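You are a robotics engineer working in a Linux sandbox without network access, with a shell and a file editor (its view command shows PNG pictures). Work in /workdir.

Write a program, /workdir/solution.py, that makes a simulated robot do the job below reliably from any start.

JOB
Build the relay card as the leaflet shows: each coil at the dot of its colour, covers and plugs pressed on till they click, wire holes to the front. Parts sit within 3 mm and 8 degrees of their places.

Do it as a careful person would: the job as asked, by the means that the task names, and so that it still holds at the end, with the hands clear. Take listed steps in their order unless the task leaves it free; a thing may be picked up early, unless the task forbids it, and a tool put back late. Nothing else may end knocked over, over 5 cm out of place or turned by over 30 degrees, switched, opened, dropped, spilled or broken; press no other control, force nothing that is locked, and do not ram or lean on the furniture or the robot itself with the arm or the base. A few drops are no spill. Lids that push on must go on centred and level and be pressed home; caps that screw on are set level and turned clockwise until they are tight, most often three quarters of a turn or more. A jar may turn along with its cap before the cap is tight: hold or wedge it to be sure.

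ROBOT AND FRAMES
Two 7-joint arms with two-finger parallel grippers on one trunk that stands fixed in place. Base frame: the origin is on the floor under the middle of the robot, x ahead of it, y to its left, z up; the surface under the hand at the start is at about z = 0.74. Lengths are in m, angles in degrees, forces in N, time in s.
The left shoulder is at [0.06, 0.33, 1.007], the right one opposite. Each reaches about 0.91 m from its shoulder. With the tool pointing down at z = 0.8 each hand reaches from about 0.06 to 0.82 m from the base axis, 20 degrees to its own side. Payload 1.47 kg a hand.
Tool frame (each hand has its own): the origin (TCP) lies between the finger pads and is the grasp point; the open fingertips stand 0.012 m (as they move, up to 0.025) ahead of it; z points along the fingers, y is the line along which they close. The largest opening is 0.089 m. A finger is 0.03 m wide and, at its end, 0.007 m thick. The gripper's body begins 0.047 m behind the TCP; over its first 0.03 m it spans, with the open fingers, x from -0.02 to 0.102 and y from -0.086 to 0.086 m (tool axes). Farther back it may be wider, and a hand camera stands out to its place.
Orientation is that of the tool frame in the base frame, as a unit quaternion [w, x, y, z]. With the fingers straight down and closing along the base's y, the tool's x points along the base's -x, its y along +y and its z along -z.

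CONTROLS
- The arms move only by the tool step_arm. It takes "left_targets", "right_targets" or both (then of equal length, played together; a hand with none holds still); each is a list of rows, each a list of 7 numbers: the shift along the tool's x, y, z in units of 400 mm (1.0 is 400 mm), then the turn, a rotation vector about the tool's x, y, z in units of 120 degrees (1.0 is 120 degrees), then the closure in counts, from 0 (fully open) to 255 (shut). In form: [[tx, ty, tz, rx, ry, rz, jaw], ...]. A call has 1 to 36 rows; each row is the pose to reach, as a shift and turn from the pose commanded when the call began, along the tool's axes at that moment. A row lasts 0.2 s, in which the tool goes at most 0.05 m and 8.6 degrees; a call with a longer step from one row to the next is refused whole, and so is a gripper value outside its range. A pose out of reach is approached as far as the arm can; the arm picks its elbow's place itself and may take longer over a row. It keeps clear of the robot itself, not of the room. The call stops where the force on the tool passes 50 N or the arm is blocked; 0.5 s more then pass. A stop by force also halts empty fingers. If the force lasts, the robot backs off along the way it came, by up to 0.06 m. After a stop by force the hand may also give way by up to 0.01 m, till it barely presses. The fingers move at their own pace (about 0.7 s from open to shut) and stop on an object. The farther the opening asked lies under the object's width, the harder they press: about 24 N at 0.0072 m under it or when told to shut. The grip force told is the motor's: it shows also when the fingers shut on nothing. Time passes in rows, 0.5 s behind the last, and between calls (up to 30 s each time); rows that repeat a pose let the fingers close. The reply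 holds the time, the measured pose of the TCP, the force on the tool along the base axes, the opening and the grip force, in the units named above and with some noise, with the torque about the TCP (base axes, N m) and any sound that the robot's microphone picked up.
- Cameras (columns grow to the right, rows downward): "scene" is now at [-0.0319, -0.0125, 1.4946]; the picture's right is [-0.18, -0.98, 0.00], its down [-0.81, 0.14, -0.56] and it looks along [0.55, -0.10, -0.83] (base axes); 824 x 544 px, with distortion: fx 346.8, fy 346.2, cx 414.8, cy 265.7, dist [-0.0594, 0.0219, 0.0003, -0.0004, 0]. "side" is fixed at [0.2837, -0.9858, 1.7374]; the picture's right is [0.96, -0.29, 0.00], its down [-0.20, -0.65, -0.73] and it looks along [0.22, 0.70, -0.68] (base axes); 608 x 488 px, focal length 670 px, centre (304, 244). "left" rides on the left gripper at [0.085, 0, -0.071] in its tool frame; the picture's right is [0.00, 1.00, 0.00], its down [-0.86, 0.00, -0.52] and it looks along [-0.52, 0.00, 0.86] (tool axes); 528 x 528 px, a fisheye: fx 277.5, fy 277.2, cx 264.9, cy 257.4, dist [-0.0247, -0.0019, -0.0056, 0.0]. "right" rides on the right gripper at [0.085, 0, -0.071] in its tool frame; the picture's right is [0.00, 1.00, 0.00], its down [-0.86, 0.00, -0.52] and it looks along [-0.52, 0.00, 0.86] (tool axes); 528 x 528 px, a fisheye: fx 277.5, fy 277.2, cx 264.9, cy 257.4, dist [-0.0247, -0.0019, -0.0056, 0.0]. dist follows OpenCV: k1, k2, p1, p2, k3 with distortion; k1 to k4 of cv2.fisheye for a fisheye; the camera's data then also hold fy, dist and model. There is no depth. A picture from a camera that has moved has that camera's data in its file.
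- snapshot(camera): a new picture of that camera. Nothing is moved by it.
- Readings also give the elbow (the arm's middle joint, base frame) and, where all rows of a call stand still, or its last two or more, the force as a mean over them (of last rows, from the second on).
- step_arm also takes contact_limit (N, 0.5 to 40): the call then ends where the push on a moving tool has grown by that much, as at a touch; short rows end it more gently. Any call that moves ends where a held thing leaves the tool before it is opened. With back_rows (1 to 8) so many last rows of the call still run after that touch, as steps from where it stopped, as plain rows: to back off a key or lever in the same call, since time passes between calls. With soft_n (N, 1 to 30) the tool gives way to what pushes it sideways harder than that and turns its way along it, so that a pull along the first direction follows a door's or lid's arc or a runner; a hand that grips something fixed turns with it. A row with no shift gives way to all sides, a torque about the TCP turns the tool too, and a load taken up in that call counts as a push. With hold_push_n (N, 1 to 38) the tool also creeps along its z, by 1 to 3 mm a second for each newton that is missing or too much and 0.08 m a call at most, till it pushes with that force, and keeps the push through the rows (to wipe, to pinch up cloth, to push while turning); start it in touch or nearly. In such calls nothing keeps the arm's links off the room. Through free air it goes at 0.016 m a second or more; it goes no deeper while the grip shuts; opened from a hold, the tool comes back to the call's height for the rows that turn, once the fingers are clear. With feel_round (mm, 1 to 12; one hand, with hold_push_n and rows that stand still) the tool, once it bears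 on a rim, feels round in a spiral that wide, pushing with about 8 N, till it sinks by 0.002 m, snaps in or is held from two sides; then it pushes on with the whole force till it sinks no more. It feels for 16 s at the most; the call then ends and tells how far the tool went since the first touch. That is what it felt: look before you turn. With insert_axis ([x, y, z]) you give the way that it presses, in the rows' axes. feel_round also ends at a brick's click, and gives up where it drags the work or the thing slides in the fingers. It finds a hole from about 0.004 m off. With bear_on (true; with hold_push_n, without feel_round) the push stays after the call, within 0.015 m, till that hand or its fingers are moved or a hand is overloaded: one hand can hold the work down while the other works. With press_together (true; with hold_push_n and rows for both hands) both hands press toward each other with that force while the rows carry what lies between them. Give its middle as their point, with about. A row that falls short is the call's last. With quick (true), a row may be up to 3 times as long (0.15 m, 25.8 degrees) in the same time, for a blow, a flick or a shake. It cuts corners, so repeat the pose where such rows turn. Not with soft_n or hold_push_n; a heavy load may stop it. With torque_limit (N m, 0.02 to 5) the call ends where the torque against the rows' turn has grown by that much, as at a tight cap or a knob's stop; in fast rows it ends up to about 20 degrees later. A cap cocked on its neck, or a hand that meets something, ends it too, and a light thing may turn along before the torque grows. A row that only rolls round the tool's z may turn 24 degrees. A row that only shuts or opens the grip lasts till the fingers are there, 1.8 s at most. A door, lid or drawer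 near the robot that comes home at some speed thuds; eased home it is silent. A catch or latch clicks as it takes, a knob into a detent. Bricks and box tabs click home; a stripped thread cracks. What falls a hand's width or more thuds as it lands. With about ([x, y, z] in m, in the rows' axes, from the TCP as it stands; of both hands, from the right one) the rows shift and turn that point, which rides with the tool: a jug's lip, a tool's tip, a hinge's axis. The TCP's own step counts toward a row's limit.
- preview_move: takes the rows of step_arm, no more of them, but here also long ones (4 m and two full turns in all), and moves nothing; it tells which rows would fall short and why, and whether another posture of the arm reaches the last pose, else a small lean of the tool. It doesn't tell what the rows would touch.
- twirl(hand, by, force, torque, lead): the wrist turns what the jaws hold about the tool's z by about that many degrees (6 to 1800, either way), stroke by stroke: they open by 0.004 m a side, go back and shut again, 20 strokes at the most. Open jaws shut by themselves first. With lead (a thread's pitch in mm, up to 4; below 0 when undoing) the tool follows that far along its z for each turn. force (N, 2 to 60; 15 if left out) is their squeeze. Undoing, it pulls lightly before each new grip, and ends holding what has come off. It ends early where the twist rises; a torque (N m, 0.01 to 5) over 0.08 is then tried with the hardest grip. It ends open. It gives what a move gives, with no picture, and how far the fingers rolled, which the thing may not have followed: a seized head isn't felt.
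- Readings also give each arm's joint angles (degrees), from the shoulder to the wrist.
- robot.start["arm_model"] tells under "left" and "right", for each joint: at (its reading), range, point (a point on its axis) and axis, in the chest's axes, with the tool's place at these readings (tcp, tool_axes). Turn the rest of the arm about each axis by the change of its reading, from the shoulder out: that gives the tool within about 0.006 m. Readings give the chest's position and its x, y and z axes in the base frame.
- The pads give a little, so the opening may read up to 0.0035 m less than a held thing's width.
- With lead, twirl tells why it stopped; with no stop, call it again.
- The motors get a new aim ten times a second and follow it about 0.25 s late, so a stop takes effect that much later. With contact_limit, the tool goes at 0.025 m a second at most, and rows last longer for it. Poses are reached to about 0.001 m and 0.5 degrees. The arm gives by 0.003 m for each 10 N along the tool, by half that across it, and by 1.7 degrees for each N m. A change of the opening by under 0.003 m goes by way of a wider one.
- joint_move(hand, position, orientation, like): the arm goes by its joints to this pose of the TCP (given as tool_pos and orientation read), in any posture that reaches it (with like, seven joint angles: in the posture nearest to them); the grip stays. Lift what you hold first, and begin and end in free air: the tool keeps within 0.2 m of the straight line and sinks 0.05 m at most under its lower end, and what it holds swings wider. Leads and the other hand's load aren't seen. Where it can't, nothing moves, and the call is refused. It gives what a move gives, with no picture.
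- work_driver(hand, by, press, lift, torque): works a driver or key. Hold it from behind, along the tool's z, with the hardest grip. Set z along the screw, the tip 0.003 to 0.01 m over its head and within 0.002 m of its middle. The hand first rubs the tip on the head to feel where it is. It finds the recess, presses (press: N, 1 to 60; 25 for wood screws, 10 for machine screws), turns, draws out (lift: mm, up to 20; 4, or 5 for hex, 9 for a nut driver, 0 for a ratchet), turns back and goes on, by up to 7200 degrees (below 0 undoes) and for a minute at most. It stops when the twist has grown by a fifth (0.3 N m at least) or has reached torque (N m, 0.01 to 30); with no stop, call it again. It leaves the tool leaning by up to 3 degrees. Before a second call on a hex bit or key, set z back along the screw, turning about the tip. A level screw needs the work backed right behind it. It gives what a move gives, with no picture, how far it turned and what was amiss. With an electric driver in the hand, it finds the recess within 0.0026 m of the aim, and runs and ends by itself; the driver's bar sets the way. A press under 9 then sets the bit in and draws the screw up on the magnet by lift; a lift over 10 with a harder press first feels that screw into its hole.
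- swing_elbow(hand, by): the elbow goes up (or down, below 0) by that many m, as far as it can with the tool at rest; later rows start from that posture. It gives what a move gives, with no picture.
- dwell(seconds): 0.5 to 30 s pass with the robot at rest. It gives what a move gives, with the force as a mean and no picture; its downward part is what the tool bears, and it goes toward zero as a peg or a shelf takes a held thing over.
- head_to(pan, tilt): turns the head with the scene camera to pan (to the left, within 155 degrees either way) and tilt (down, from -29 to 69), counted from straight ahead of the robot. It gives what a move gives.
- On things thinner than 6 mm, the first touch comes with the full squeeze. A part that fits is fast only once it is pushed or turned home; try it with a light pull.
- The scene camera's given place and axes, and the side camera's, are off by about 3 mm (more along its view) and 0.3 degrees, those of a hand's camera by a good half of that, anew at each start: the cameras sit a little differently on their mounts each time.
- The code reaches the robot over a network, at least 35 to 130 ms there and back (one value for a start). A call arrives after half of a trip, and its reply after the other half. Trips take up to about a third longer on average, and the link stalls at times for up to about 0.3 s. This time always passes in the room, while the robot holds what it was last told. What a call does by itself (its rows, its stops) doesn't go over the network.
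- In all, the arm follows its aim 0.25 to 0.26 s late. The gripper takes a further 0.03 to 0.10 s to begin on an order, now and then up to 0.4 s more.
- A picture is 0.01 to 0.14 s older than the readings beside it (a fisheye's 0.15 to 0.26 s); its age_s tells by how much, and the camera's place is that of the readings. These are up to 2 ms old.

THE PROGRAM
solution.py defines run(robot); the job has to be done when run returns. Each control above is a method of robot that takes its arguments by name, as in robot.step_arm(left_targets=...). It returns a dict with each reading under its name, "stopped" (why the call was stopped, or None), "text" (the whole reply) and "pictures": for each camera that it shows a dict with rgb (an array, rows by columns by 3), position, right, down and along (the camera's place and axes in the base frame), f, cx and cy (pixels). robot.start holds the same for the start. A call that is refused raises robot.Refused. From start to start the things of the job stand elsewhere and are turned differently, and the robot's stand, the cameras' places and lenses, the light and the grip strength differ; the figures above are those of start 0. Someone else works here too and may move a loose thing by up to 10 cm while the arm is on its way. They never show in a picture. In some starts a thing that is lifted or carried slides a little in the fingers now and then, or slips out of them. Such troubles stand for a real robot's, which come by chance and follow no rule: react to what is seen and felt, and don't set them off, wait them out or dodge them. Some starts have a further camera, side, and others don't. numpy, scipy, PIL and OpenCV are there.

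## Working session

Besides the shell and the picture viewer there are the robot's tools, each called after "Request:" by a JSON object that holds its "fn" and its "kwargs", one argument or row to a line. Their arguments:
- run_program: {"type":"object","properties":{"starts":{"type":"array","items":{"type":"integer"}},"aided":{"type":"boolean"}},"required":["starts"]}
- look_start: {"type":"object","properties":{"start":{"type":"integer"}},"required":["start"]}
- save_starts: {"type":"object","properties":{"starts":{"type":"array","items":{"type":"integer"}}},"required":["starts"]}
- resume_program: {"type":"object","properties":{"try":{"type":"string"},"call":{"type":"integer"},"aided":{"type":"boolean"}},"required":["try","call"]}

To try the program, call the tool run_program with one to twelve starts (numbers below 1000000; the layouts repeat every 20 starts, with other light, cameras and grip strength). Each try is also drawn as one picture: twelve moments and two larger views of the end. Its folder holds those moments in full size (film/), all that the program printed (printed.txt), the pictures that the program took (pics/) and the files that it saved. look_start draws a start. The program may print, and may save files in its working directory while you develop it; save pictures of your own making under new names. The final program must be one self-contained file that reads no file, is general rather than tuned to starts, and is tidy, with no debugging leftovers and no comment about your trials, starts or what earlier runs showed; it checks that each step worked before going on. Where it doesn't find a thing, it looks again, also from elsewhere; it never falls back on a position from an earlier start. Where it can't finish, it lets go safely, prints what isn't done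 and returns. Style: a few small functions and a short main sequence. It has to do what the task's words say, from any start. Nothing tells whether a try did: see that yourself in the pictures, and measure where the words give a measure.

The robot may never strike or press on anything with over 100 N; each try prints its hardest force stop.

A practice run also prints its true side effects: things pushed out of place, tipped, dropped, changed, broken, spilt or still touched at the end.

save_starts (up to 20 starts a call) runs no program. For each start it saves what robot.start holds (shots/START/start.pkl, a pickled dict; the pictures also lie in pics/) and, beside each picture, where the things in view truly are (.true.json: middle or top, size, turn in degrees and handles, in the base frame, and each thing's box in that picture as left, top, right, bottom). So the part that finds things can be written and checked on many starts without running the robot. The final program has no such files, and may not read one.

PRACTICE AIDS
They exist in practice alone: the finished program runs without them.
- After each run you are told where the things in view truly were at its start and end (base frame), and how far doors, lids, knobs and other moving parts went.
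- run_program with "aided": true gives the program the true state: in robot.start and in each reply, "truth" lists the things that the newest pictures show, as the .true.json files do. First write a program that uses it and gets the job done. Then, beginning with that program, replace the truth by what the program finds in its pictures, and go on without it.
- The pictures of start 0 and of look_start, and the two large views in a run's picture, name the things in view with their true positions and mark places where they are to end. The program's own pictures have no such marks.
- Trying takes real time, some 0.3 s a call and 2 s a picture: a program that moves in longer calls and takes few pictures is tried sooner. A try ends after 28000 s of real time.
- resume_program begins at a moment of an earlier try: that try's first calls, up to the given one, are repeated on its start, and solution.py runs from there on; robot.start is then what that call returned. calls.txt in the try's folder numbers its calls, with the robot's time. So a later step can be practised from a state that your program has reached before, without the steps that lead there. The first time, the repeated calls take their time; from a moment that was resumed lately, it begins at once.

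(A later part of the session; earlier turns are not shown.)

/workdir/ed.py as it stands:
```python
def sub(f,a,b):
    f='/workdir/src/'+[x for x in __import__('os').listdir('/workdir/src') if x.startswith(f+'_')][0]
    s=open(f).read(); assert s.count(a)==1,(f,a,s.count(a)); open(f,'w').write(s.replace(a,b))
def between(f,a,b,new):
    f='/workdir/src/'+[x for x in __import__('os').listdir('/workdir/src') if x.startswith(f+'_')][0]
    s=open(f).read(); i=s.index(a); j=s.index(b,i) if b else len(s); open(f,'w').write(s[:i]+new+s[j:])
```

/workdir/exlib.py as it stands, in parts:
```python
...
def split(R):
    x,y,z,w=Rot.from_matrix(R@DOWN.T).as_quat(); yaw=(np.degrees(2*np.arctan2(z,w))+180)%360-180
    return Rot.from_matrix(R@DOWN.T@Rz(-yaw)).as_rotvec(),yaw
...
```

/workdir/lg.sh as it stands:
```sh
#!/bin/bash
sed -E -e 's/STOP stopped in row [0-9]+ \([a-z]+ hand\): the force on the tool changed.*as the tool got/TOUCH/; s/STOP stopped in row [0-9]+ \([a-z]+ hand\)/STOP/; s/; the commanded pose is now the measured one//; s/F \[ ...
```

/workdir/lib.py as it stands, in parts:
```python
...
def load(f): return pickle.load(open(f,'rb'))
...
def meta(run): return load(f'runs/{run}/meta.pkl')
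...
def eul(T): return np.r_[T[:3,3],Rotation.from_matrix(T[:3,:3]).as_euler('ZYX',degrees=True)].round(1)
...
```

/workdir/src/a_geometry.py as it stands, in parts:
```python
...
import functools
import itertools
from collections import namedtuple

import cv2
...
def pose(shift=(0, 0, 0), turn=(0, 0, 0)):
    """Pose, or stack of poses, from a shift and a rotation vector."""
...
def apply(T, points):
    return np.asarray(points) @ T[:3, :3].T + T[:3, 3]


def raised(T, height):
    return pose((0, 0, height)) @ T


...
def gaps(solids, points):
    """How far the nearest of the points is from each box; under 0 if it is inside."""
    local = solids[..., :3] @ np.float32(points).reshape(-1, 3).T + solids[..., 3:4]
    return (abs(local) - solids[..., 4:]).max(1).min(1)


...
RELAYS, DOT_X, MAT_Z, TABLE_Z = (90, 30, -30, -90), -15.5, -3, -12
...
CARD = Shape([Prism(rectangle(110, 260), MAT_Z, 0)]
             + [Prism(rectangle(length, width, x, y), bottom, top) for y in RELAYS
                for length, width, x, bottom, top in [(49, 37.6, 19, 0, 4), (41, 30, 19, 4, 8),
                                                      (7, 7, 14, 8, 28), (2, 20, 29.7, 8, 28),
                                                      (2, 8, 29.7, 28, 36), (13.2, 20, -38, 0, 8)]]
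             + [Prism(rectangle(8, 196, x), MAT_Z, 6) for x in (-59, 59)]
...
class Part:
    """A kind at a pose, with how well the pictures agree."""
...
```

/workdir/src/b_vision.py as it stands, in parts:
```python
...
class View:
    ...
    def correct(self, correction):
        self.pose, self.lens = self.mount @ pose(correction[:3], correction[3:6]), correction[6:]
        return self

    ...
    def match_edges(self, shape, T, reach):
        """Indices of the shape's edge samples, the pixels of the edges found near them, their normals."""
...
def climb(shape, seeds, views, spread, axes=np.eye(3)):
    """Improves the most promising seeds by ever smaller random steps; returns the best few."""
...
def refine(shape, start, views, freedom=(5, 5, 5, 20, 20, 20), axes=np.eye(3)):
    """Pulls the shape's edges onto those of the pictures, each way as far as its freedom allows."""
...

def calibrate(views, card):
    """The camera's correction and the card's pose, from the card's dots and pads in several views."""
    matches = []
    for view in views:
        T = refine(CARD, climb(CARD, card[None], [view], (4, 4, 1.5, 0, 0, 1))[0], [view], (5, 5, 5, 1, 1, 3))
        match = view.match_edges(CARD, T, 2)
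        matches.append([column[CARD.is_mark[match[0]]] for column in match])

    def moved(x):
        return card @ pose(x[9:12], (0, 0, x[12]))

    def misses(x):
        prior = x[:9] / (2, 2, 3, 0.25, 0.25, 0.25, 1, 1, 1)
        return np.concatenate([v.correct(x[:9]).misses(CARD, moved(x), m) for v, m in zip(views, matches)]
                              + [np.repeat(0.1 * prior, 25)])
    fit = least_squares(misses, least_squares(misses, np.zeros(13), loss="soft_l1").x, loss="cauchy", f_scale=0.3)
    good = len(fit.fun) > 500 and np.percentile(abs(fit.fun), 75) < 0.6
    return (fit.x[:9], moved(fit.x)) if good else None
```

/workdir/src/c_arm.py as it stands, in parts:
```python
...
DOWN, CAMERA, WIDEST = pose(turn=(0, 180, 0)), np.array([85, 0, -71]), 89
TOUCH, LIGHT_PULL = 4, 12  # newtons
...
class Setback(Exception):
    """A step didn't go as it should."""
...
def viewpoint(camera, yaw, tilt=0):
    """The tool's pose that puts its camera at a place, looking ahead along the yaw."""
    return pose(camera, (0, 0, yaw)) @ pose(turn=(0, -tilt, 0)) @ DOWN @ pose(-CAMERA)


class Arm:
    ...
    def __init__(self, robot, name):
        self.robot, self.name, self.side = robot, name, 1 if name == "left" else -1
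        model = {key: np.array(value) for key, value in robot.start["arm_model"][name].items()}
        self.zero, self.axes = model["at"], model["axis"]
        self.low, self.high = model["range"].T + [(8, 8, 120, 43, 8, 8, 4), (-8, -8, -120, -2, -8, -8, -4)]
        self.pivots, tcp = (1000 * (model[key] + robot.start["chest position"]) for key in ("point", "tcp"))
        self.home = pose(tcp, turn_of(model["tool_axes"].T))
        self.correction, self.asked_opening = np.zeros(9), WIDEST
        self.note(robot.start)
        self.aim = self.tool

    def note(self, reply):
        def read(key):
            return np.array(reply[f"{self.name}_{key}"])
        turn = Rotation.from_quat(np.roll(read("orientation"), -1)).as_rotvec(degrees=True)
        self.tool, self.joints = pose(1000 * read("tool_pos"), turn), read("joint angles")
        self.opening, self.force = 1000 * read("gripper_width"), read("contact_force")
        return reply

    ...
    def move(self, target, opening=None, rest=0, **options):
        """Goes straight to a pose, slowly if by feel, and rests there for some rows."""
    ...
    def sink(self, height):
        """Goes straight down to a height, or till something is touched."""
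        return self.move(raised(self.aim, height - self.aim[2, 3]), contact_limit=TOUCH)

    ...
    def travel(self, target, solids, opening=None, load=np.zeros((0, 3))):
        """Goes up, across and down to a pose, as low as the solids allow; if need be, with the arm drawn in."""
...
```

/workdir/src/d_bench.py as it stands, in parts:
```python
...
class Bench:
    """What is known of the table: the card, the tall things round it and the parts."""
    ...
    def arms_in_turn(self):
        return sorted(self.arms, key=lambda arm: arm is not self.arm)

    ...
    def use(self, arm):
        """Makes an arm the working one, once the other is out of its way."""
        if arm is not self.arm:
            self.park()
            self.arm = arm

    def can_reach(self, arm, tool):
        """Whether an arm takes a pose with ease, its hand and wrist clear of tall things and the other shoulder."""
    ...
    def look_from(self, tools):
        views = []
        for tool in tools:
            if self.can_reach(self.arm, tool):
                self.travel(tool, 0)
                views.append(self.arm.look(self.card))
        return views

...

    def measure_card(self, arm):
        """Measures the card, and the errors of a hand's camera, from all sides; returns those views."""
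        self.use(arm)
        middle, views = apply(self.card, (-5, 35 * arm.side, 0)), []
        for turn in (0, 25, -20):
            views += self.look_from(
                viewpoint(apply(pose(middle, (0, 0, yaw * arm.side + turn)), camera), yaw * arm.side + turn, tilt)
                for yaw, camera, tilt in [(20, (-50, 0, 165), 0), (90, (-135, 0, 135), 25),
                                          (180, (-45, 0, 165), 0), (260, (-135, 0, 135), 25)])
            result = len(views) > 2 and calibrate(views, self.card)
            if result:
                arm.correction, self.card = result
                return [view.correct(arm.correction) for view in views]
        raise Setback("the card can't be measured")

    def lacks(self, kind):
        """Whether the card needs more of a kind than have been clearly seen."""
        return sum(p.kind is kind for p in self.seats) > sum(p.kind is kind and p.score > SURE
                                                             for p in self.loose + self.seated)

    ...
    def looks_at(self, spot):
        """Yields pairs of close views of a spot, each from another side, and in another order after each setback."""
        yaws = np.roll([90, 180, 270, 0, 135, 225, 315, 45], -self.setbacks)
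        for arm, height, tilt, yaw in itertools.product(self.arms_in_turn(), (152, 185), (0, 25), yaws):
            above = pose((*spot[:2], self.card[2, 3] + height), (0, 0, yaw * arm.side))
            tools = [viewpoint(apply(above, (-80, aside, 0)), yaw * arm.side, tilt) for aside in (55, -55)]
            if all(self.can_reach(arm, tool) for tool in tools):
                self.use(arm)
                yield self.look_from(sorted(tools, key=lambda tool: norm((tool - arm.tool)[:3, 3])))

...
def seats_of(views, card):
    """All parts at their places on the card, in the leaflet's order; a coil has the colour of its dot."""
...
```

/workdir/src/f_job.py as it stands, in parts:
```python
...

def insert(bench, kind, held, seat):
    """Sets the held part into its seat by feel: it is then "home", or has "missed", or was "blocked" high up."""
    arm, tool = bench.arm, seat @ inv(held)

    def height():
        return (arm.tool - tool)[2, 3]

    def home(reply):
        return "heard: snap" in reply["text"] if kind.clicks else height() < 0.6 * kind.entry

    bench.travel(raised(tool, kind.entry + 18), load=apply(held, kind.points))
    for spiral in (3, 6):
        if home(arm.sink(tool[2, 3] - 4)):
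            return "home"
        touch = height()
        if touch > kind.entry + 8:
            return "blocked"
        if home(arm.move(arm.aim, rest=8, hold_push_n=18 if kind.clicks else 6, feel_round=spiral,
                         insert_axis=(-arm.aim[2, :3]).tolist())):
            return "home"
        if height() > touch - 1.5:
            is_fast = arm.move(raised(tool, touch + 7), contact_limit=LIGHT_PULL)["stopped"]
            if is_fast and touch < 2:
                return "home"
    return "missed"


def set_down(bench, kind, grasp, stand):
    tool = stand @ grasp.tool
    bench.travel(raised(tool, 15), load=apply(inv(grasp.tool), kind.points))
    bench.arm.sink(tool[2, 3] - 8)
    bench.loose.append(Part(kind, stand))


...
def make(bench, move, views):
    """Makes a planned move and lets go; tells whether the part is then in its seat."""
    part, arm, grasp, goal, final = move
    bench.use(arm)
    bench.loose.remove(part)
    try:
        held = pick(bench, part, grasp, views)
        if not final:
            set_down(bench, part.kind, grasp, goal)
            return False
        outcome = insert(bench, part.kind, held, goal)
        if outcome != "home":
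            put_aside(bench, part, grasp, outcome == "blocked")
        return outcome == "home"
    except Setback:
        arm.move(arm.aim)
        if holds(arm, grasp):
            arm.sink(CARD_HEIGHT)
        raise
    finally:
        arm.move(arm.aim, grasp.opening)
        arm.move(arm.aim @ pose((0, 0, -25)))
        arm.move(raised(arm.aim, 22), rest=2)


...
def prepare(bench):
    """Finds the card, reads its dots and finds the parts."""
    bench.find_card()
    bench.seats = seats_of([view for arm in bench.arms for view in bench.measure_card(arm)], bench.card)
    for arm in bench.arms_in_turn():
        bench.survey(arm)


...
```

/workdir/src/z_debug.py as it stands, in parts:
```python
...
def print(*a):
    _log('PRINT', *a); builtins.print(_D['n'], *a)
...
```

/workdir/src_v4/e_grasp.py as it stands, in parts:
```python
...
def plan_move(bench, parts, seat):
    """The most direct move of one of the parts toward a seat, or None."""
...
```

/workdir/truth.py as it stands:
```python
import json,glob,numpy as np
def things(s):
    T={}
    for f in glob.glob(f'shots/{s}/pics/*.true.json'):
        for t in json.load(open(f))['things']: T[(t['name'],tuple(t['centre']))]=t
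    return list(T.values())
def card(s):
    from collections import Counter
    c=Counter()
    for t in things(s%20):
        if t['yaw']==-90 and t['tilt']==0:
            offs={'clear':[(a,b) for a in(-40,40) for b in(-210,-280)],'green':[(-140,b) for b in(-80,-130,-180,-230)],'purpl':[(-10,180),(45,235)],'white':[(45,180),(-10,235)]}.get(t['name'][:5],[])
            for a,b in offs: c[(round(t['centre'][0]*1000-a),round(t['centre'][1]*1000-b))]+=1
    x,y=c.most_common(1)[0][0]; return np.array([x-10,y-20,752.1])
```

```bash
cd /workdir && cat > t_cal.py <<'E'
import os; os.environ['OMP_NUM_THREADS']=os.environ['OPENBLAS_NUM_THREADS']='1'
from lib import *
C=[(540,-70),(540,30),(440,30),(490,30),(440,-20),(490,-20),(540,30),(440,-20),(440,-120),(490,-20),(540,-20),(540,-20),(440,-120),(440,-20),(440,-20),(490,-20),(540,30),(440,30),(440,80),(540,-120)]
for d in sorted(glob.glob('runs/0*/meta.pkl')):
    run=d.split('/')[1]
    if run<'009': continue
    M=meta(run)['meta']; s=int(run.split('start')[1]); ns=sorted(M)
    T=pose((*C[s%20],752.1))
    first=[n for n in ns if M[n]['h']=='right'][0]
    print(run,'left',eul(inv(T)@M[first]['card'])[:4],'final',eul(inv(T)@M[ns[-1]]['card'])[:4],'nviews',[sum(1 for n in ns if M[n]['h']==h and not M[n]['correction'].any()) for h in ('left','right')])
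E
python t_cal.py; grep -E "^  (1936|1939|1940) " runs/012_start91/log.txt; grep -c "heard: pop" runs/012_start*/log.txt; ./lg.sh 012_start94 | grep -B1 -A8 "STRESS deaf" | cut -c1-290 | head -12
```

```text
009_start24 left [-0.7  0.1  0.1 -0.2] final [-0.5 -0.1  0.6 -0.1] nviews [4, 4]
009_start29 left [-0.6 -0.1  0.1  0.1] final [-0.4 -0.3  0.2 -0.1] nviews [4, 4]
009_start32 left [-0.9 -0.3  0.1 -0.4] final [-0.1 -0.3 -0.2 -0.2] nviews [4, 4]
009_start33 left [ 0.6 -0.3 -0.1  0.2] final [0.3 0.1 0.4 0.1] nviews [4, 4]
009_start36 left [ 0.3 -0.4  0.1 -0.1] final [ 0.5 -0.1  0.2 -0.1] nviews [4, 4]
009_start39 left [0.3 0.4 0.5 0.3] final [-0.1  0.1  0.4 -0.1] nviews [3, 4]
010_start40 left [ 0.9 -0.  -0.2  0.4] final [ 0.5  0.4 -0.1  0.1] nviews [4, 4]
010_start47 left [ 0.3  1.1 -0.3  0.1] final [-0.3  1.   0.8 -0.3] nviews [4, 4]
010_start48 left [-0.3  0.3 -0.   0. ] final [-0.4  0.1  0.2 -0.2] nviews [4, 4]
010_start55 left [-0.6  1.1 -0.2 -0.1] final [-0.9  0.6 -0.   0.1] nviews [4, 4]
010_start58 left [-0.6  0.8  0.4 -0.2] final [-0.7  0.3  0.1 -0. ] nviews [4, 4]
010_start59 left [ 0.8 -0.4 -1.   0.1] final [ 0.7  0.1  0.3 -0.2] nviews [3, 4]
011_start61 left [-0.9 -0.2 -0.2 -0.3] final [-0.2 -0.3  0.5 -0.4] nviews [4, 4]
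011_start63 left [0.5 0.4 0.2 0. ] final [ 0.2  0.5  0.2 -0.1] nviews [4, 4]
011_start64 left [ 0.5 -0.1  0.5 -0.5] final [0.6 0.8 1.  0.2] nviews [4, 4]
011_start65 left [-0.9 -0.6  0.3 -0. ] final [-0.3 -0.8  0.1  0.1] nviews [4, 4]
011_start69 left [ 0.4  1.3 -0.5  0.2] final [-0.4  1.  -0.2  0. ] nviews [4, 4]
011_start72 left [ 0.9 -0.1  0.6 -0. ] final [0.7 0.5 0.4 0.2] nviews [4, 4]
012_start82 left [ 0.1  1.  -0.3 -0.3] final [-0.1  1.1  0.5 -0. ] nviews [4, 4]
012_start86 left [-0.2  0.4 -0.6 -0.3] final [-0.3  0.5  0.4 -0.1] nviews [4, 4]
012_start90 left [-0.7 -0.6 -0.4 -0.3] final [ 0.  -0.5  0.6 -0.3] nviews [4, 4]
012_start91 left [ 0.3 -0.5  0.7 -0.2] final [ 1.2  0.4 -1.1 -0.1] nviews [4, 4]
012_start93 left [ 0.4 -0.1  0.  -0.3] final [0.5 0.3 0.1 0. ] nviews [4, 4]
012_start94 left [-0.5  0.2  0.1 -0.1] final [-0.1 -0.   0.3 -0.2] nviews [4, 4]
012_start96 left [ 0.8  0.2 -0.5  0.1] final [0.3 0.5 0.6 0.1] nviews [4, 4]
012_start97 left [ 0.5 -0.2 -0.4 -0.1] final [ 0.4  0.2  0.7 -0.1] nviews [4, 4]
  1936 3858s r s (16.0 30.2 47.8|-0.1 -0.1 0.0) F [-0.7 -1.   8.1] w34.9 g28 {'hold': 18, 'feel': 3} STOP stopped in row 9 (right hand): it sank and bears again, or is held from two sides; the commanded pose is now the measured one the right tool went since the first touch: [-0.0024, 0.0005, -0.004] heard: snap
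  1939 3872s r s (16.9 30.3 46.5|-1.1 -0.3 -0.3) F [ 0.4 -1.7  7.8] w34.9 g28 {'hold': 18, 'feel': 6} STOP stopped in row 9 (right hand): it sank and bears again, or is held from two sides; the commanded pose is now the measured one the right tool went since the first touch: [0.0006, 0.0, -0.0013] heard: pop
  1940 3873s r s (18.3 30.5 55.5|-0.6 -0.2 -0.2) F [-0.2  0.6 -0.2] w34.9 g28 {'cont': 12} 
runs/012_start82/log.txt:3
runs/012_start86/log.txt:0
runs/012_start90/log.txt:0
runs/012_start91/log.txt:2
runs/012_start93/log.txt:0
runs/012_start94/log.txt:1
runs/012_start96/log.txt:1
runs/012_start97/log.txt:0
 802 1602s r s (19.8 30.0 48.1|0 0 0) F [ 0.2 1. -1.6] w34.5 g22 {'cont': 4} TOUCH heard: snap
STRESS deaf
> sink over -0.1
 803 1618s r s (21.3 29.8 46.9|-0.4 -0.1 -0.3) F [-1.3 -0.4 7.8] w34.5 g22 {'hold': 18, 'feel': 3} STOP: it sank and bears again, or is held from two sides the right tool went since the first touch: [0.0012, -0.0002, -0.0014] heard: pop
 804 1619s r s (20.5 29.4 52.5|-0.4 -0.5 0.1) F [ 3.5 0. -5.1] w34.5 g22 {'cont': 12} heard: snap
 805 snap right
 806 1621s r s (21.2 29.9 47.0|-0.4 -0.1 -0.3) w34.5 g22 {'cont': 4} TOUCH
> sink over -1.2
 807 1630s r s (20.6 29.7 46.4|0.1 -0.7 -0.2) F [ 1.2 -0.6 8. ] w34.5 g22 {'hold': 18, 'feel': 6} STOP: it sank and bears again, or is held from two sides the right tool went since the first touch: [-0.0004, 0.0, -0.0007]
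 808 1631s r s (20.7 29.4 50.9|0.1 -0.6 0.3) F [ 3.6 2.8 -7.1] w34.5 g22 {'cont': 12} 
```

```bash
cd /workdir && grep -h -o "heard: .*" runs/00[6-9]_*/log.txt runs/01[01]_*/log.txt | sort | uniq -c; grep -h -o "heard: .*" runs/012_*/log.txt | sort | uniq -c; cat t_stage.py | head -30; ls shots | head -30
```

```text
      1 heard: pop
    130 heard: snap
      2 heard: thud
      7 heard: pop
     24 heard: snap
      1 heard: thud, thud
import os; os.environ['OMP_NUM_THREADS']=os.environ['OPENBLAS_NUM_THREADS']='1'
from lib import *
import truth,sys,warnings; warnings.simplefilter('ignore')
class Fake:
    class Refused(Exception): pass
    def __init__(s,n): s.start=load(f'shots/{n}/start.pkl')
b=Bench(Fake(0)); b.card=pose(truth.card(0)); k=ARMATURE; seat=Part(k,b.card@pose(np.add(k.seat,(0,-90,0))))
for turn in [(111,0,0),(114,0,0),(0,-110,0),(180,0,0),(0,146,0)]:
  for dz in (0,-1):
    out=[]
    for yaw in (0,60,180):
        R=pose(turn=(0,0,yaw))@pose(turn=turn); p=Part(k,b.card@pose((-135,14,MAT_Z+dz-apply(R,k.edges)[:,2].min()))@R); b.loose=[p]; m=plan_move(b,[p],seat)
        out.append('NONE' if not m else '%s c%.0f w%.0f %d/%d>%d'%(m.arm.name[0],m.grasp.cost,m.grasp.width,180-lean_of(p.pose@m.grasp.tool),180-lean_of(m.goal@m.grasp.tool),lean_of(m.goal)))
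    print(turn,dz,out,flush=True)
0
1
10
11
12
13
14
15
16
17
18
19
2
3
4
5
6
7
8
9
```

View /workdir/runs/012_start93/film.png

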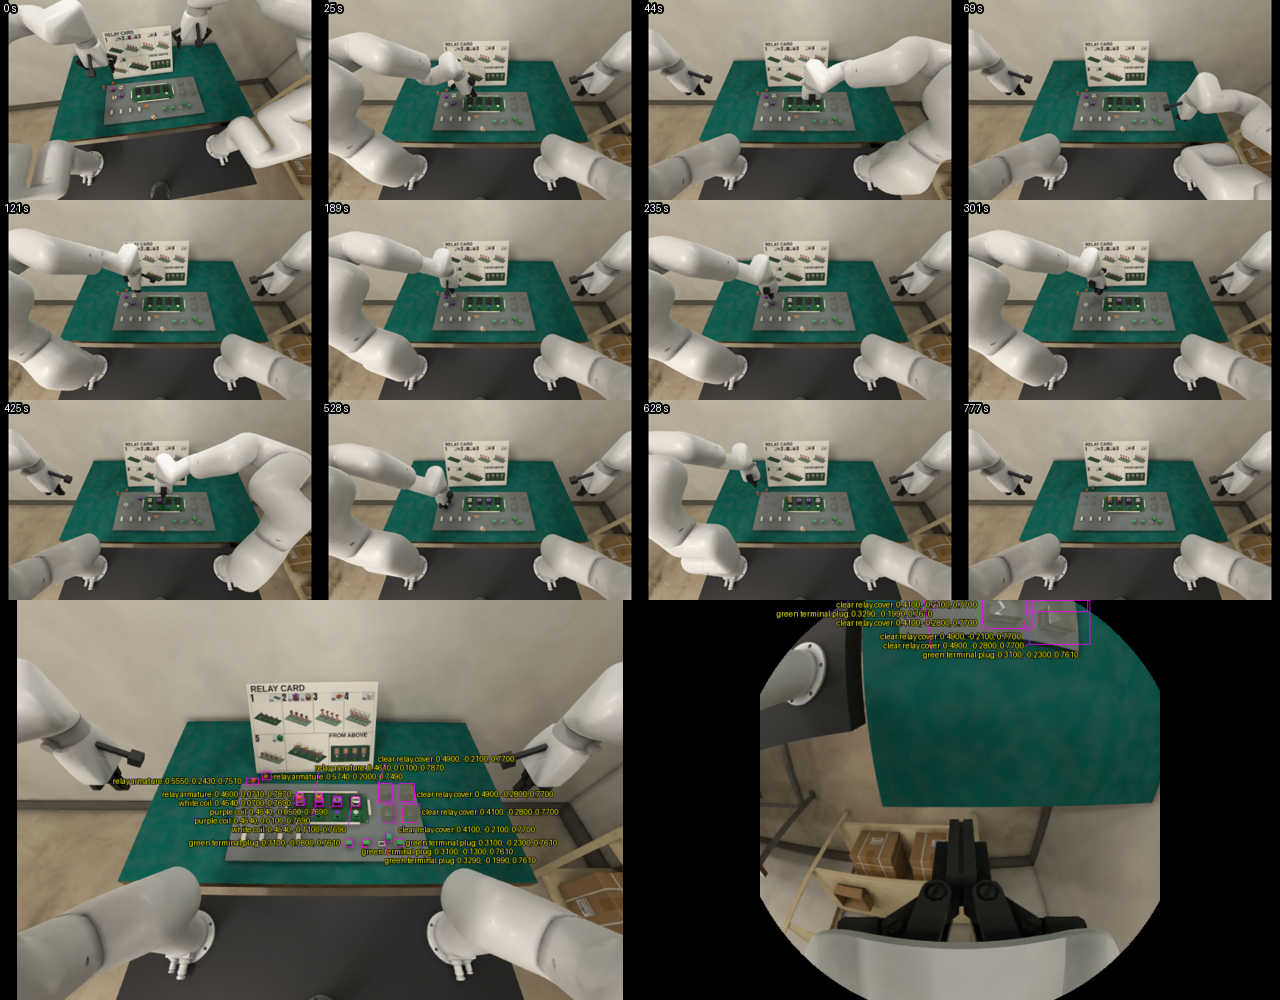

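```bash
cd /workdir && f=$(grep -l "heard: pop" runs/00[6-9]_*/log.txt runs/01[01]_*/log.txt); echo $f; grep -B4 -A6 "heard: pop" $f | cut -c1-330
cat > t_cov.py <<'E'
import os; os.environ['OMP_NUM_THREADS']=os.environ['OPENBLAS_NUM_THREADS']='1'
from lib import *
import sys,warnings; warnings.simplefilter('ignore')
class Fake:
    class Refused(Exception): pass
    def __init__(s,n): s.start=load(f'shots/{n}/start.pkl')
RUNS={int(d.split('start')[1].split('/')[0])%20:d.split('/')[1] for d in sorted(glob.glob('runs/01[012]_*/meta.pkl'))}
def bench(l):
    M=meta(RUNS[l]); b=Bench(Fake(l)); b.card=M['meta'][max(M['meta'])]['card']; b.tall=M['tall']
    b.use=lambda arm: None; b.look_from=lambda tools: tools; b.arm=b.arms[0]
    return b
if __name__=='__main__':
  for l in range(20):
    b=bench(l); out=[]
    for y in range(-350,400,50):
        xs=[x for x in range(90,400,2) if gaps(b.tall,apply(b.card,(x,y,0))).min()<0]; out.append(xs[0] if xs else 0)
    print(l,b.card[:2,3].round(),' '.join('%3d'%x for x in out))
E
python t_cov.py
```

```text
runs/009_start36/log.txt
  663 snap right
  664 1355s r s (18.3 30.2 54.6|-0.2 0.0 -0.0) F [0.2 0.1 0.2] w34.6 g28 {'cont': 4} STOP stopped in row 14 (right hand): the force on the tool changed by as much as was asked; the commanded pose now lies on the row's line, as far along as the tool got heard: snap
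> sink over 5.4
> insert -> True cpu0.2
  665 1356s r s (18.6 29.9 54.9|0.0 -0.0 0.0) F [-0.2  0.1 -0.5] w46.1 g0   heard: pop
  666 1358s r s (18.8 29.6 79.4|0.0 -0.1 0.0) F [-0.3 -0.9 -0.1] w46.1 g0  
  667 1359s r s (18.6 29.9 101.1|0.0 -0.0 0.0) F [-0.2  0.2 -0. ] w46.1 g0  
  668 snap right
> shows [v668] armature (15.5 -31.1 27.3|-0.6 -0.0 -0.0) 1.06 0.48 True
> shows [v668] armature (15.5 -90.2 28.3|-0.2 -0.0 -0.0) 1.00 0.51 True
> fill -> None cpu5.5
0 [541. -70.]   0 202 194 186 176 158 150 142 136 134 268   0   0   0   0
1 [540.  30.]   0   0   0 368 138 138 140 148 156 160 176 182 186 194   0
2 [440.  31.]   0   0   0   0   0 194 180 172 164 158 142 134 126 126 220
3 [490.  30.] 376 188 166 162 162 162 160 160 160 160 264   0   0   0   0
4 [441. -19.] 296 166 162 154 150 144 136 132 128 128   0   0   0   0   0
5 [490. -21.] 368 186 184 182 182 178 176 174 174 172 280   0   0   0   0
6 [540.  30.]   0   0   0   0 176 168 166 162 158 152 148 146 146 146   0
7 [440. -19.]   0 340 156 156 154 158 160 160 162 162 166 264   0   0   0
8 [ 440. -120.] 306 172 166 158 154 142 134 128 124 124   0   0   0   0   0
9 [490. -19.]   0   0   0   0 166 162 158 158 154 154 148 146 146 146 366
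10 [540. -21.]   0   0   0   0 282 144 146 152 162 170 186 192 200 208   0
11 [541. -20.]   0   0   0   0   0 144 144 144 144 146 146 150 150 150 258
12 [ 441. -119.]   0   0 322 252 130 134 140 146 154 168 174 180 188   0   0
13 [441. -20.]   0   0   0 292 162 162 158 158 154 154 152 150 150 156   0
14 [440. -20.]   0   0 350 176 174 170 170 170 170 168 168 166 166 298   0
15 [489. -19.] 330 122 124 128 134 140 158 166 174 184 198   0   0   0   0
16 [540.  30.] 278 140 132 130 126 122 116 114 112 112 228   0   0   0   0
17 [440.  30.]   0   0 310 178 178 176 174 174 174 174 172 172 186 378   0
18 [439.  80.]   0   0 378 158 156 152 148 144 142 138 134 134 136 258   0
19 [ 541. -120.] 268 136 134 136 136 138 140 144 144 148 150   0   0   0   0
```

```bash
cd /workdir && grep -n "heard: snap" runs/011_start61/log.txt | head -1 | cut -c1-100; sed -n '315,322p' runs/011_start61/calls.txt | cut -c1-150; python - <<'E'
from lib import *
M=meta('009_start36')['meta']
for n in (663,668,max(M)):
    print(n,[(t['centre'],t['tilt'],t['yaw']) for t in M[n]['truth'] if 'cover' in t['name']])
E
cat > solution.py <<'E'
import numpy as np
def run(robot):
    def go(tag, dz=0, jaw=255, n=1, rest=0, dx=0, **k):
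        rows=[[dx*(i+1)/n/400,0,dz*(i+1)/n/400,0,0,0,jaw] for i in range(n)]; rows+=[rows[-1]]*rest
        r=robot.step_arm(right_targets=rows,**k); h=[l for l in r['text'].split('\n') if 'heard' in l]
        print(tag,'%.0f'%r['clock'],np.round(np.array(r['right_tool_pos'])*1000,1),r['right_contact_force'],*h)
        return h[0].split()[-1] if h else ''
    def truth():
        r=robot.snapshot(camera='right'); print('   T',[(t['centre'],t['tilt']) for t in r['truth'] if 'cover' in t['name'] and t['centre'][1]>0.1],[l for l in r['text'].split('\n') if 'heard' in l])
    go('start'); truth()
    for cycle in range(4):
        for _ in range(3):
            if go('spiral',rest=8,hold_push_n=18,feel_round=6)=='pop': break
        else: continue
        if go('open',jaw=120,rest=8)=='snap': go('close',rest=2); continue
        truth()
        if go('close',rest=2)=='snap': continue
        if go('sink',5,n=3,contact_limit=4)=='snap': continue
        if go('push',rest=8,hold_push_n=18)=='snap': continue
        if go('up',-4,n=2)=='snap': go('sink',8,n=3,contact_limit=4); continue
        if go('sink',8,n=3,contact_limit=4)=='snap': continue
        if go('feel',rest=8,hold_push_n=18,feel_round=3)=='snap': continue
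        go('up',-10,n=3); go('sink',14,n=5,contact_limit=4)
    truth()
E
```

```text
440:  319 547s r s (19.3 91.1 48.5|-0.2 0.2 -0.0) F [-1.   0.7  0.6] w34.9 g28 {'cont': 4} STOP stop
315 537.7 s step_arm
316 538.7 s step_arm
317 542.4 s joint_move
318 543.5 s step_arm
319 547.2 s step_arm
320 548.1 s step_arm
321 549.0 s step_arm
322 550.2 s step_arm
663 [([0.59, -0.16, 0.77], 0, -90.0), ([0.56, 0.06, 0.824], 0, -91.0), ([0.493, -0.139, 0.772], 90, -42.0), ([0.559, 0.12, 0.777], 0, 90.0)]
668 [([0.59, -0.16, 0.77], 0, -90.0), ([0.559, 0.06, 0.777], 0, -90.0), ([0.493, -0.139, 0.772], 90, -42.0), ([0.559, 0.12, 0.777], 0, 90.0)]
866 [([0.559, 0.0, 0.777], 0, -91.0), ([0.559, 0.06, 0.777], 0, -90.0), ([0.651, -0.037, 0.771], 43, 91.0), ([0.559, 0.12, 0.777], 0, 90.0)]
```

Request:
{"fn": "resume_program", "kwargs": {
  "try": "011_start61",
  "call": 319,
  "aided": true
}}

```text
start 61: the program ran to its end; ended at 712 s after 18 calls; force stops 0; side effects: relay cover is still touched; picture: runs/013_start61/film.png
truly, at the start (base frame, m): white coil middle [0.595, 0.23, 0.758], turned -90.0 degrees; relay armature middle [0.563, 0.368, 0.746], turned 104.0 degrees; purple coil middle [0.595, 0.285, 0.758], turned -90.0 degrees; relay armature middle [0.406, 0.046, 0.755], turned -8.0 degrees; purple coil middle [0.54, 0.23, 0.758], turned -90.0 degrees; relay armature middle [0.627, 0.179, 0.755], turned 33.0 degrees; white coil middle [0.54, 0.285, 0.758], turned -90.0 degrees; relay armature middle [0.341, 0.261, 0.746], turned 100.0 degrees; clear relay cover middle [0.59, -0.16, 0.77], turned -90.0 degrees; green terminal plug middle [0.41, -0.03, 0.761], turned -90.0 degrees; clear relay cover middle [0.59, -0.23, 0.77],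 turned -90.0 degrees; green terminal plug middle [0.41, -0.08, 0.761], turned -90.0 degrees; clear relay cover middle [0.51, -0.16, 0.77], turned -90.0 degrees; green terminal plug middle [0.391, -0.112, 0.761], turned -172.0 degrees; clear relay cover middle [0.51, -0.23, 0.77], turned -90.0 degrees; green terminal plug middle [0.395, -0.149, 0.756], turned -169.0 degrees
truly, at the end (base frame, m): white coil middle [0.553, 0.12, 0.769], turned 90.0 degrees; relay armature middle [0.56, -0.059, 0.787], turned -92.0 degrees; purple coil middle [0.553, 0.06, 0.769], turned -90.0 degrees; relay armature middle [0.56, 0.12, 0.787], turned -91.0 degrees; purple coil middle [0.554, 0.0, 0.769], turned 90.0 degrees; relay armature middle [0.56, 0.0, 0.787], turned -90.0 degrees; white coil middle [0.554, -0.06, 0.769], turned -90.0 degrees; relay armature middle [0.56, 0.06, 0.787], turned -90.0 degrees; clear relay cover middle [0.59, -0.16, 0.77], turned -90.0 degrees; green terminal plug middle [0.41, -0.03, 0.761], turned -90.0 degrees; clear relay cover middle [0.59, -0.23, 0.77], turned -90.0 degrees; green terminal plug middle [0.41, -0.08, 0.761], turned -90.0 degrees; clear relay cover middle [0.51, -0.16, 0.77], turned -90.0 degrees; green terminal plug middle [0.391, -0.112, 0.761], turned -172.0 degrees; clear relay cover middle [0.558, 0.12, 0.777], turned 90.0 degrees; green terminal plug middle [0.395, -0.149, 0.756], turned -169.0 degrees
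start 548 [559.9 120.4 801.1] [0.9, 2.4, -0.2]
   T [([0.559, 0.12, 0.777], 0)] []
spiral 565 [559.9 119.9 799.9] [-0.2, -1.3, 6.8]
spiral 571 [560.  120.  799.8] [-0.8, 0.8, 1.7]
spiral 588 [560.5 119.8 797.7] [6.8, 7.6, 3.7]
spiral 605 [560.6 120.1 796.1] [-2.4, 3.1, 8.3]
spiral 610 [561.1 120.  795.9] [0.0, 0.1, 0.4]
spiral 619 [560.5 119.9 795.7] [-1.5, 0.0, 0.7]
spiral 636 [562.3 119.6 794.4] [12.2, 10.8, 2.5]
spiral 653 [563.5 119.6 792.3] [0.4, 1.9, 8.1]
spiral 658 [564.  119.8 791.7] [0.6, 0.1, 1.1] heard: pop
open 661 [564.  119.7 791.7] [-0.1, -0.1, 0.7]
   T [([0.559, 0.12, 0.777], 0)] []
close 662 [563.9 119.7 791.8] [-0.2, -1.2, -0.2] heard: snap
spiral 680 [563.6 119.4 790. ] [7.3, 7.3, 3.8]
spiral 694 [564.1 120.2 788.5] [0.2, 0.1, 0.2]
spiral 712 [563.8 119.7 786.9] [8.4, 6.9, 3.5]
   T [([0.558, 0.12, 0.777], 0)] []
```

```bash
cd /workdir && cat > e4.py <<'E'
from ed import *
between('f','def insert(','def set_down','''def insert(bench, kind, grasp, held, seat):
    """Sets the held part into its seat by feel: it is then "home", or has "missed", or was "blocked" high up.

    A click has to last when the fingers open; if it doesn't, the part is gripped and pressed again.
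    """
    arm, tool = bench.arm, seat @ inv(held)

    def height():
        return (arm.tool - tool)[2, 3]

    def home():
        return arm.clicked if kind.clicks else height() < 0.6 * kind.entry

    bench.travel(raised(tool, kind.entry + 18), load=apply(held, kind.points))
    arm.clicked = False
    for spiral in (3, 6, 3):
        if not home():
            arm.sink(tool[2, 3] - 4)
        touch = height()
        if not home():
            if touch > kind.entry + 8:
                return "blocked"
            arm.move(arm.aim, rest=8, hold_push_n=18 if kind.clicks else 6, feel_round=spiral,
                     insert_axis=(-arm.aim[2, :3]).tolist())
        if home():
            arm.move(arm.aim, grasp.opening, rest=3)
            if home():
                break
            arm.move(arm.aim, 0, rest=1)
        elif height() > max(touch - 1.5, 3):
            arm.move(raised(tool, touch + 4), contact_limit=LIGHT_PULL)
    return "home" if home() else "missed"


''')
sub('f','insert(bench, part.kind, held, goal)','insert(bench, part.kind, grasp, held, goal)')
sub('c','''        self.correction, self.asked_opening = np.zeros(9), WIDEST
''','''        self.correction, self.asked_opening, self.clicked = np.zeros(9), WIDEST, False
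''')
sub('c','''        self.opening, self.force = 1000 * read("gripper_width"), read("contact_force")
''','''        self.opening = 1000 * read("gripper_width")
        for sound in re.findall(r"\\b(snap|pop)\\b", reply["text"].partition("heard:")[2]):
            self.clicked = sound == "snap"
''')
sub('a','import itertools\n','import itertools\nimport re\n')
between('d','        yaws = np.roll([90','            if all(self.can_reach(arm, tool) for tool in tools):','''        yaws = np.roll([90, 180, 270, 0, 135, 225, 315, 45, 22, 338], -self.setbacks)
        for (tilt, height), arm, yaw in itertools.product(itertools.product((0, 20, 35), (152, 185)),
                                                          self.arms_in_turn(), yaws):
            above = pose((*spot[:2], self.card[2, 3] + height), (0, 0, yaw * arm.side))
            tools = [viewpoint(apply(above, (-80 - 2.2 * tilt, aside, -0.6 * tilt)), yaw * arm.side, tilt)
                     for aside in (55, -55)]
''')
E
python e4.py; python -c "
import pickle; s=pickle.load(open('shots/0/start.pkl','rb')); print(s.keys()); print(repr(s.get('text'))[:200])"; grep -n "\.force" src/*.py
cat > t_cov2.py <<'E'
from t_cov import *
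rng=np.random.default_rng(0)
for l in map(int,sys.argv[2:]):
    b=bench(l); k=KIND[sys.argv[1]]; seat=Part(k,b.card@pose(np.add(k.seat,(0,-90,0)))); print('layout',l,b.card[:2,3].round())
    for x in (145,125,105,85,-200,-240):
        row=''
        for y in range(-390,400,60):
            z=MAT_Z if -180<x<100 and abs(y)<300 else TABLE_Z
            p=Part(k,b.card@pose((x,y,z),(0,0,rng.uniform(0,360)))); b.loose=[p]
            if gaps(b.tall,apply(p.pose,k.edges)).min()<-10: row+=' ###'; continue
            n=len(list(itertools.islice(b.looks_at(p.middle),2))); m=plan_move(b,[p],seat)
            row+=' %s%s '%(n or '.', '.' if not m else m.arm.name[0].upper() if m.final else m.arm.name[0])
        print('%4d'%x,row,flush=True)
E
(timeout 500 python t_cov2.py armature 13 6 > o1.txt 2>&1 &) ; timeout 500 python t_cov2.py armature 16 19 > o2.txt 2>&1; sleep 5; cat o1.txt o2.txt
```

```text
dict_keys(['stopped', 'text', 'clock', 'left_tool_pos', 'left_orientation', 'left_contact_force', 'left_ft_torque', 'left_gripper_width', 'left_gripper_force', 'left_joint angles', 'left_elbow', 'right_tool_pos', 'right_orientation', 'right_contact_force', 'right_ft_torque', 'right_gripper_width', 'right_gripper_force', 'right_joint angles', 'right_elbow', 'chest position', 'chest axes', 'head pan, tilt', 'pictures', 'arm_model'])
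'clock: 0.0\nleft_tool_pos: [0.3735, 0.1178, 1.0903]\nleft_orientation: [0.0, 0.0, 1.0, 0.0]\nleft_contact_force: [0.2, -0.2, -0.3]\nleft_ft_torque: [0.02, 0.02, 0.01]\nleft_gripper_width: 0.089\nleft
layout 13 [441. -20.]
 145  2R  2R  2R  2R  2.  2.  2.  2.  2.  2.  2.  2.  2L  2L 
 125  2R  2R  2R  2R  2L  2r  2R  2l  2l  2l  2l  2l  2L  2L 
 105  2R  2R  2R  2r  2r  2r  2r  2l  2l  2l  2l  2l  2L  2L 
  85  2R  2R  2R  2R  2R  2R  2R  2L  2L  2L  2L  2L  2L  2L 
-200  2R  2R  2R  2R  2R  2R  2R  2L  2L  2L  2L  2L  2L  2L 
-240  2R  2r  2r  2R  2R  2R  2R  2L  2L  2L  2L  2L  2l  2L 
layout 6 [540.  30.]
 145  2R  2R  2R  2R  2r  2r  2.  2.  2.  2.  2.  2.  2l  2L 
 125  2R  2R  2R  2R  2r  2R  2R  2L  2l  2.  2r  2l  2L  2L 
layout 16 [540.  30.]
 145  2R  2.  ### ### ### ### ### ### ### 2l  2L  2L  2L  2L 
 125  2R  2.  2.  2.  2.  2.  ### ### ### 2L  2L  2L  2L  2L 
 105  2R  2R  2r  2r  2.  2.  2.  2.  2.  2l  2L  2l  2L  2L 
  85  2R  2R  2R  2R  2R  2R  2L  2l  2L  2L  2L  2L  2L  2L 
-200  2R  2R  2R  2R  2R  2R  2R  2L  2L  2L  2L  2L  2L  2L 
-240  2R  2R  2R  2R  2R  2R  2R  2L  2L  2L  2L  2L  2L  2L 
layout 19 [ 541. -120.]
 145  2R  2.  ### 2.  ### 2.  ### 2.  2.  2.  2L  2L  2L  2L 
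 125  2R  2R  2.  2.  2.  2.  2.  2.  2.  2R  2L  2L  2L  2L 
 105  2R  2R  2r  2r  2r  2r  2r  2l  2l  2l  2l  2L  2L  2L 
  85  2R  2R  2R  2R  2R  2R  2R  2R  2L  2L  2L  2L  2L  2L 
-200  2R  2R  2R  2R  2R  2R  2R  2L  2L  2L  2L  2L  2L  2L 
-240  2R  2R  2R  2R  2R  2R  2R  2L  2L  2L  2L  2L  2L  2L 
```

```bash
cd /workdir && cat o1.txt | tail -7; cat > e5.py <<'E'
from ed import *
between('b','def calibrate(',None,'''def calibrate(views_by_camera, card):
    """The card's pose and a correction for each camera, from the card's dots and pads; or None."""
    def marks_in(view):
        T = refine(CARD, climb(CARD, card[None], [view], (4, 4, 1.5, 0, 0, 1))[0], [view], (5, 5, 5, 1, 1, 3))
        match = view.match_edges(CARD, T, 2)
        return [column[CARD.is_mark[match[0]]] for column in match]

    def unpack(x):
        return card @ pose(x[:3], (0, 0, x[3])), x[4:].reshape(-1, 9)

    def misses(x):
        T, corrections = unpack(x)
        prior = corrections / (2, 2, 3, 0.25, 0.25, 0.25, 1, 1, 1)
        return np.concatenate([view.correct(corrections[camera]).misses(CARD, T, match)
                               for camera, view, match in matches] + [np.repeat(0.1 * prior, 25)])

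    matches = [(camera, view, marks_in(view)) for camera, views in enumerate(views_by_camera) for view in views]
    rough = least_squares(misses, np.zeros(4 + 9 * len(views_by_camera)), loss="soft_l1")
    fit = least_squares(misses, rough.x, loss="cauchy", f_scale=0.3)
    good = len(fit.fun) > 500 * len(views_by_camera) and np.percentile(abs(fit.fun), 75) < 0.6
    return unpack(fit.x) if good else None


''')
between('d','    def measure_card(','    def lacks(','''    def look_round_card(self, arm, turn):
        self.use(arm)
        middle = apply(self.card, (-5, 35 * arm.side, 0))
        return self.look_from(
            viewpoint(apply(pose(middle, (0, 0, yaw * arm.side + turn)), camera), yaw * arm.side + turn, tilt)
            for yaw, camera, tilt in [(20, (-50, 0, 165), 0), (90, (-135, 0, 135), 25),
                                      (180, (-45, 0, 165), 0), (260, (-135, 0, 135), 25)])

    def measure_card(self):
        """Measures the card, and the errors of the hands' cameras, from all sides; returns those views."""
        views = {arm: [] for arm in self.arms}
        for turn in (0, 25, -20):
            for arm in self.arms:
                views[arm] += self.look_round_card(arm, turn)
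            result = min(map(len, views.values())) > 2 and calibrate(views.values(), self.card)
            if result:
                self.card, corrections = result
                for arm, correction in zip(self.arms, corrections):
                    arm.correction = correction
                return [view.correct(arm.correction) for arm in self.arms for view in views[arm]]
        raise Setback("the card can't be measured")

''')
sub('f','''    bench.seats = seats_of([view for arm in bench.arms for view in bench.measure_card(arm)], bench.card)
''','''    bench.seats = seats_of(bench.measure_card(), bench.card)
''')
E
python e5.py; cat > t_cal2.py <<'E'
import os; os.environ['OMP_NUM_THREADS']=os.environ['OPENBLAS_NUM_THREADS']='1'
import lib; from lib import *
C=[(540,-70),(540,30),(440,30),(490,30),(440,-20),(490,-20),(540,30),(440,-20),(440,-120),(490,-20),(540,-20),(540,-20),(440,-120),(440,-20),(440,-20),(490,-20),(540,30),(440,30),(440,80),(540,-120)]
ls=lib.least_squares; F=[]
def spy(*a,**k): r=ls(*a,**k); F.append(r); return r
lib.least_squares=spy; out=[]
for d in sorted(glob.glob('runs/0*/meta.pkl')):
    run=d.split('/')[1]
    if run<'009': continue
    M=meta(run)['meta']; s=int(run.split('start')[1]); ns=sorted(M); T=pose((*C[s%20],752.1))
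    V=[[view(run,n) for n in ns if M[n]['h']==h and not M[n]['correction'].any()] for h in ('left','right')]
    r=calibrate(V,M[ns[0]]['card']); e=eul(inv(T)@r[0])[:4]; out.append(e)
    print(run,e,r[1][0][:6].round(1),r[1][1][:6].round(1),len(F[-1].fun),np.percentile(abs(F[-1].fun),75).round(2))
print(np.mean(out,0),np.std(out,0))
E
python t_cal2.py
```

```text
layout 6 [540.  30.]
 145  2R  2R  2R  2R  2r  2r  2.  2.  2.  2.  2.  2.  2l  2L 
 125  2R  2R  2R  2R  2r  2R  2R  2L  2l  2.  2r  2l  2L  2L 
 105  2R  2R  2R  2r  2r  2r  2r  2l  2l  2l  2l  2l  2L  2L 
  85  2R  2R  2R  2R  2R  2R  2R  2L  2L  2L  2L  2L  2L  2L 
-200  2R  2R  2R  2R  2R  2R  2R  2L  2L  2L  2L  2L  2L  2L 
-240  2R  2R  2R  2R  2R  2R  2R  2L  2L  2L  2L  2L  2L  2L 
009_start24 [-0.6  0.   0.3  0. ] [ 3.  -0.2  0.3 -0.3  0.4  0.1] [ 1.1 -0.4 -0.9  0.1  0.2 -0.1] 1554 0.18
009_start29 [-0.6 -0.1  0.   0.2] [ 2.   0.6 -3.9 -0.2  0.2 -0.1] [ 1.4 -1.8  2.4 -0.   0.2 -0.1] 1566 0.18
009_start32 [-0.5 -0.2 -0.1  0.3] [-0.5 -0.9 -3.5 -0.1  0.3  0. ] [ 0.1  0.4  1.1 -0.2  0.3 -0.1] 1569 0.21
009_start33 [ 0.4 -0.   0.4 -0. ] [-1.2 -2.8  3.1 -0.2  0.  -0.1] [-0.2  0.3 -3.2 -0.1  0.2  0. ] 1548 0.25
009_start36 [ 0.4 -0.2  0.3 -0.1] [ 1.8 -1.2  1.5 -0.2  0.  -0.1] [ 0.7 -2.1 -2.  -0.3  0.3  0.2] 1556 0.27
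009_start39 [-0.1  0.1  0.3 -0.2] [ 1.2  0.2  0.9  0.  -0.1  0.3] [-0.4  0.1 -0.  -0.2  0.1  0.2] 1424 0.2
010_start40 [ 0.6  0.2 -0.  -0.1] [ 0.   0.8  0.  -0.2  0.  -0. ] [-1.7 -1.4 -3.1 -0.1  0.1  0.2] 1562 0.25
010_start47 [-0.1  1.   0.1 -0.4] [ 1.7 -0.6  0.2 -0.2 -0.2  0.4] [ 2.2 -1.  -1.8  0.  -0.2  0.7] 1553 0.27
010_start48 [-0.4  0.2  0.  -0.1] [-0.9 -0.8  3.  -0.1  0.1  0.2] [-0.1 -0.1 -1.   0.1  0.1  0.1] 1557 0.2
010_start55 [-0.7  0.8 -0.3 -0.2] [-1.2  1.7  1.2 -0.  -0.1  0.3] [ 1.5  0.2  0.5 -0.1 -0.   0.3] 1555 0.27
010_start58 [-0.6  0.6  0.1 -0.2] [ 0.1 -1.1  1.4  0.   0.   0.2] [ 1.7  2.  -0.8  0.  -0.1 -0. ] 1556 0.29
010_start59 [ 0.7  0.   0.2 -0.1] [ 1.2  0.1 -0.  -0.4  0.   0. ] [-0.3 -0.   0.3 -0.3  0.1 -0. ] 1434 0.23
011_start61 [-0.5 -0.2  0.2  0.2] [ 0.6 -0.4  0.5 -0.3  0.2  0.1] [-0.8 -0.6  2.3  0.   0.3 -0.2] 1539 0.24
011_start63 [ 0.4  0.4  0.2 -0.2] [ 1.5  0.4 -1.2 -0.1  0.   0.2] [-1.6  0.3 -1.1 -0.1 -0.1  0.3] 1550 0.2
011_start64 [ 0.8  0.4  1.1 -0.1] [ 0.3  1.5 -1.1 -0.3  0.1  0. ] [ 0.9  1.3 -0.6 -0.2  0.3  0.1] 1566 0.37
011_start65 [-0.6 -0.7  0.2  0.5] [ 0.7 -2.5  0.5 -0.   0.7 -0.3] [-0.8  0.6 -3.  -0.1  0.5 -0.4] 1561 0.19
011_start69 [-0.1  1.1 -0.4 -0.5] [ 2.2  0.2  1.2 -0.1 -0.1  0.5] [ 0.9 -0.7 -2.8 -0.1 -0.1  0.4] 1563 0.22
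011_start72 [ 0.9  0.3  0.7 -0.1] [ 0.4  1.2  2.3 -0.2  0.1  0.1] [ 0.3  1.4  0.7 -0.4 -0.  -0.1] 1533 0.29
012_start82 [ 0.1  1.   0.1 -0.4] [ 0.1  0.7  0.4 -0.   0.1  0.3] [-0.4  0.6 -1.5 -0.3 -0.3  0.3] 1542 0.24
012_start86 [-0.2  0.5  0.  -0.2] [ 0.  -0.  -1.9 -0.4 -0.   0.2] [-1.3 -0.1  1.2 -0.3 -0.   0.1] 1553 0.23
012_start90 [-0.3 -0.5  0.1  0.2] [ 0.3 -0.6  1.1 -0.2  0.5 -0.1] [-1.1  0.1  0.7  0.   0.3 -0.2] 1547 0.23
012_start91 [ 0.5 -0.2  0.4  0.2] [ 0.7  0.7  2.  -0.1  0.2 -0.3] [ 0.2 -1.6  3.4 -0.5  0.4 -0.2] 1545 0.38
012_start93 [ 0.6  0.1  0.2 -0.1] [ 0.4  0.3  0.8 -0.2  0.1  0.1] [ 0.1 -1.3  3.9 -0.2  0.1  0.1] 1545 0.24
012_start94 [-0.4  0.1  0.1  0.2] [-0.8 -0.3 -0.  -0.   0.3  0. ] [-0.1  1.9  1.5  0.   0.3  0.1] 1552 0.19
012_start96 [ 0.5  0.3  0.1 -0.2] [ 0.7 -0.1  1.1 -0.3 -0.1  0.3] [ 2.4  0.7 -0.8 -0.2  0.1  0. ] 1543 0.27
012_start97 [ 0.5 -0.   0.2 -0.2] [-1.4 -1.2  0.  -0.5 -0.1  0.1] [ 0.4  0.5 -0.1  0.1 -0.1  0.1] 1541 0.21
[ 0.03  0.19  0.17 -0.06] [0.51 0.44 0.28 0.23]
```

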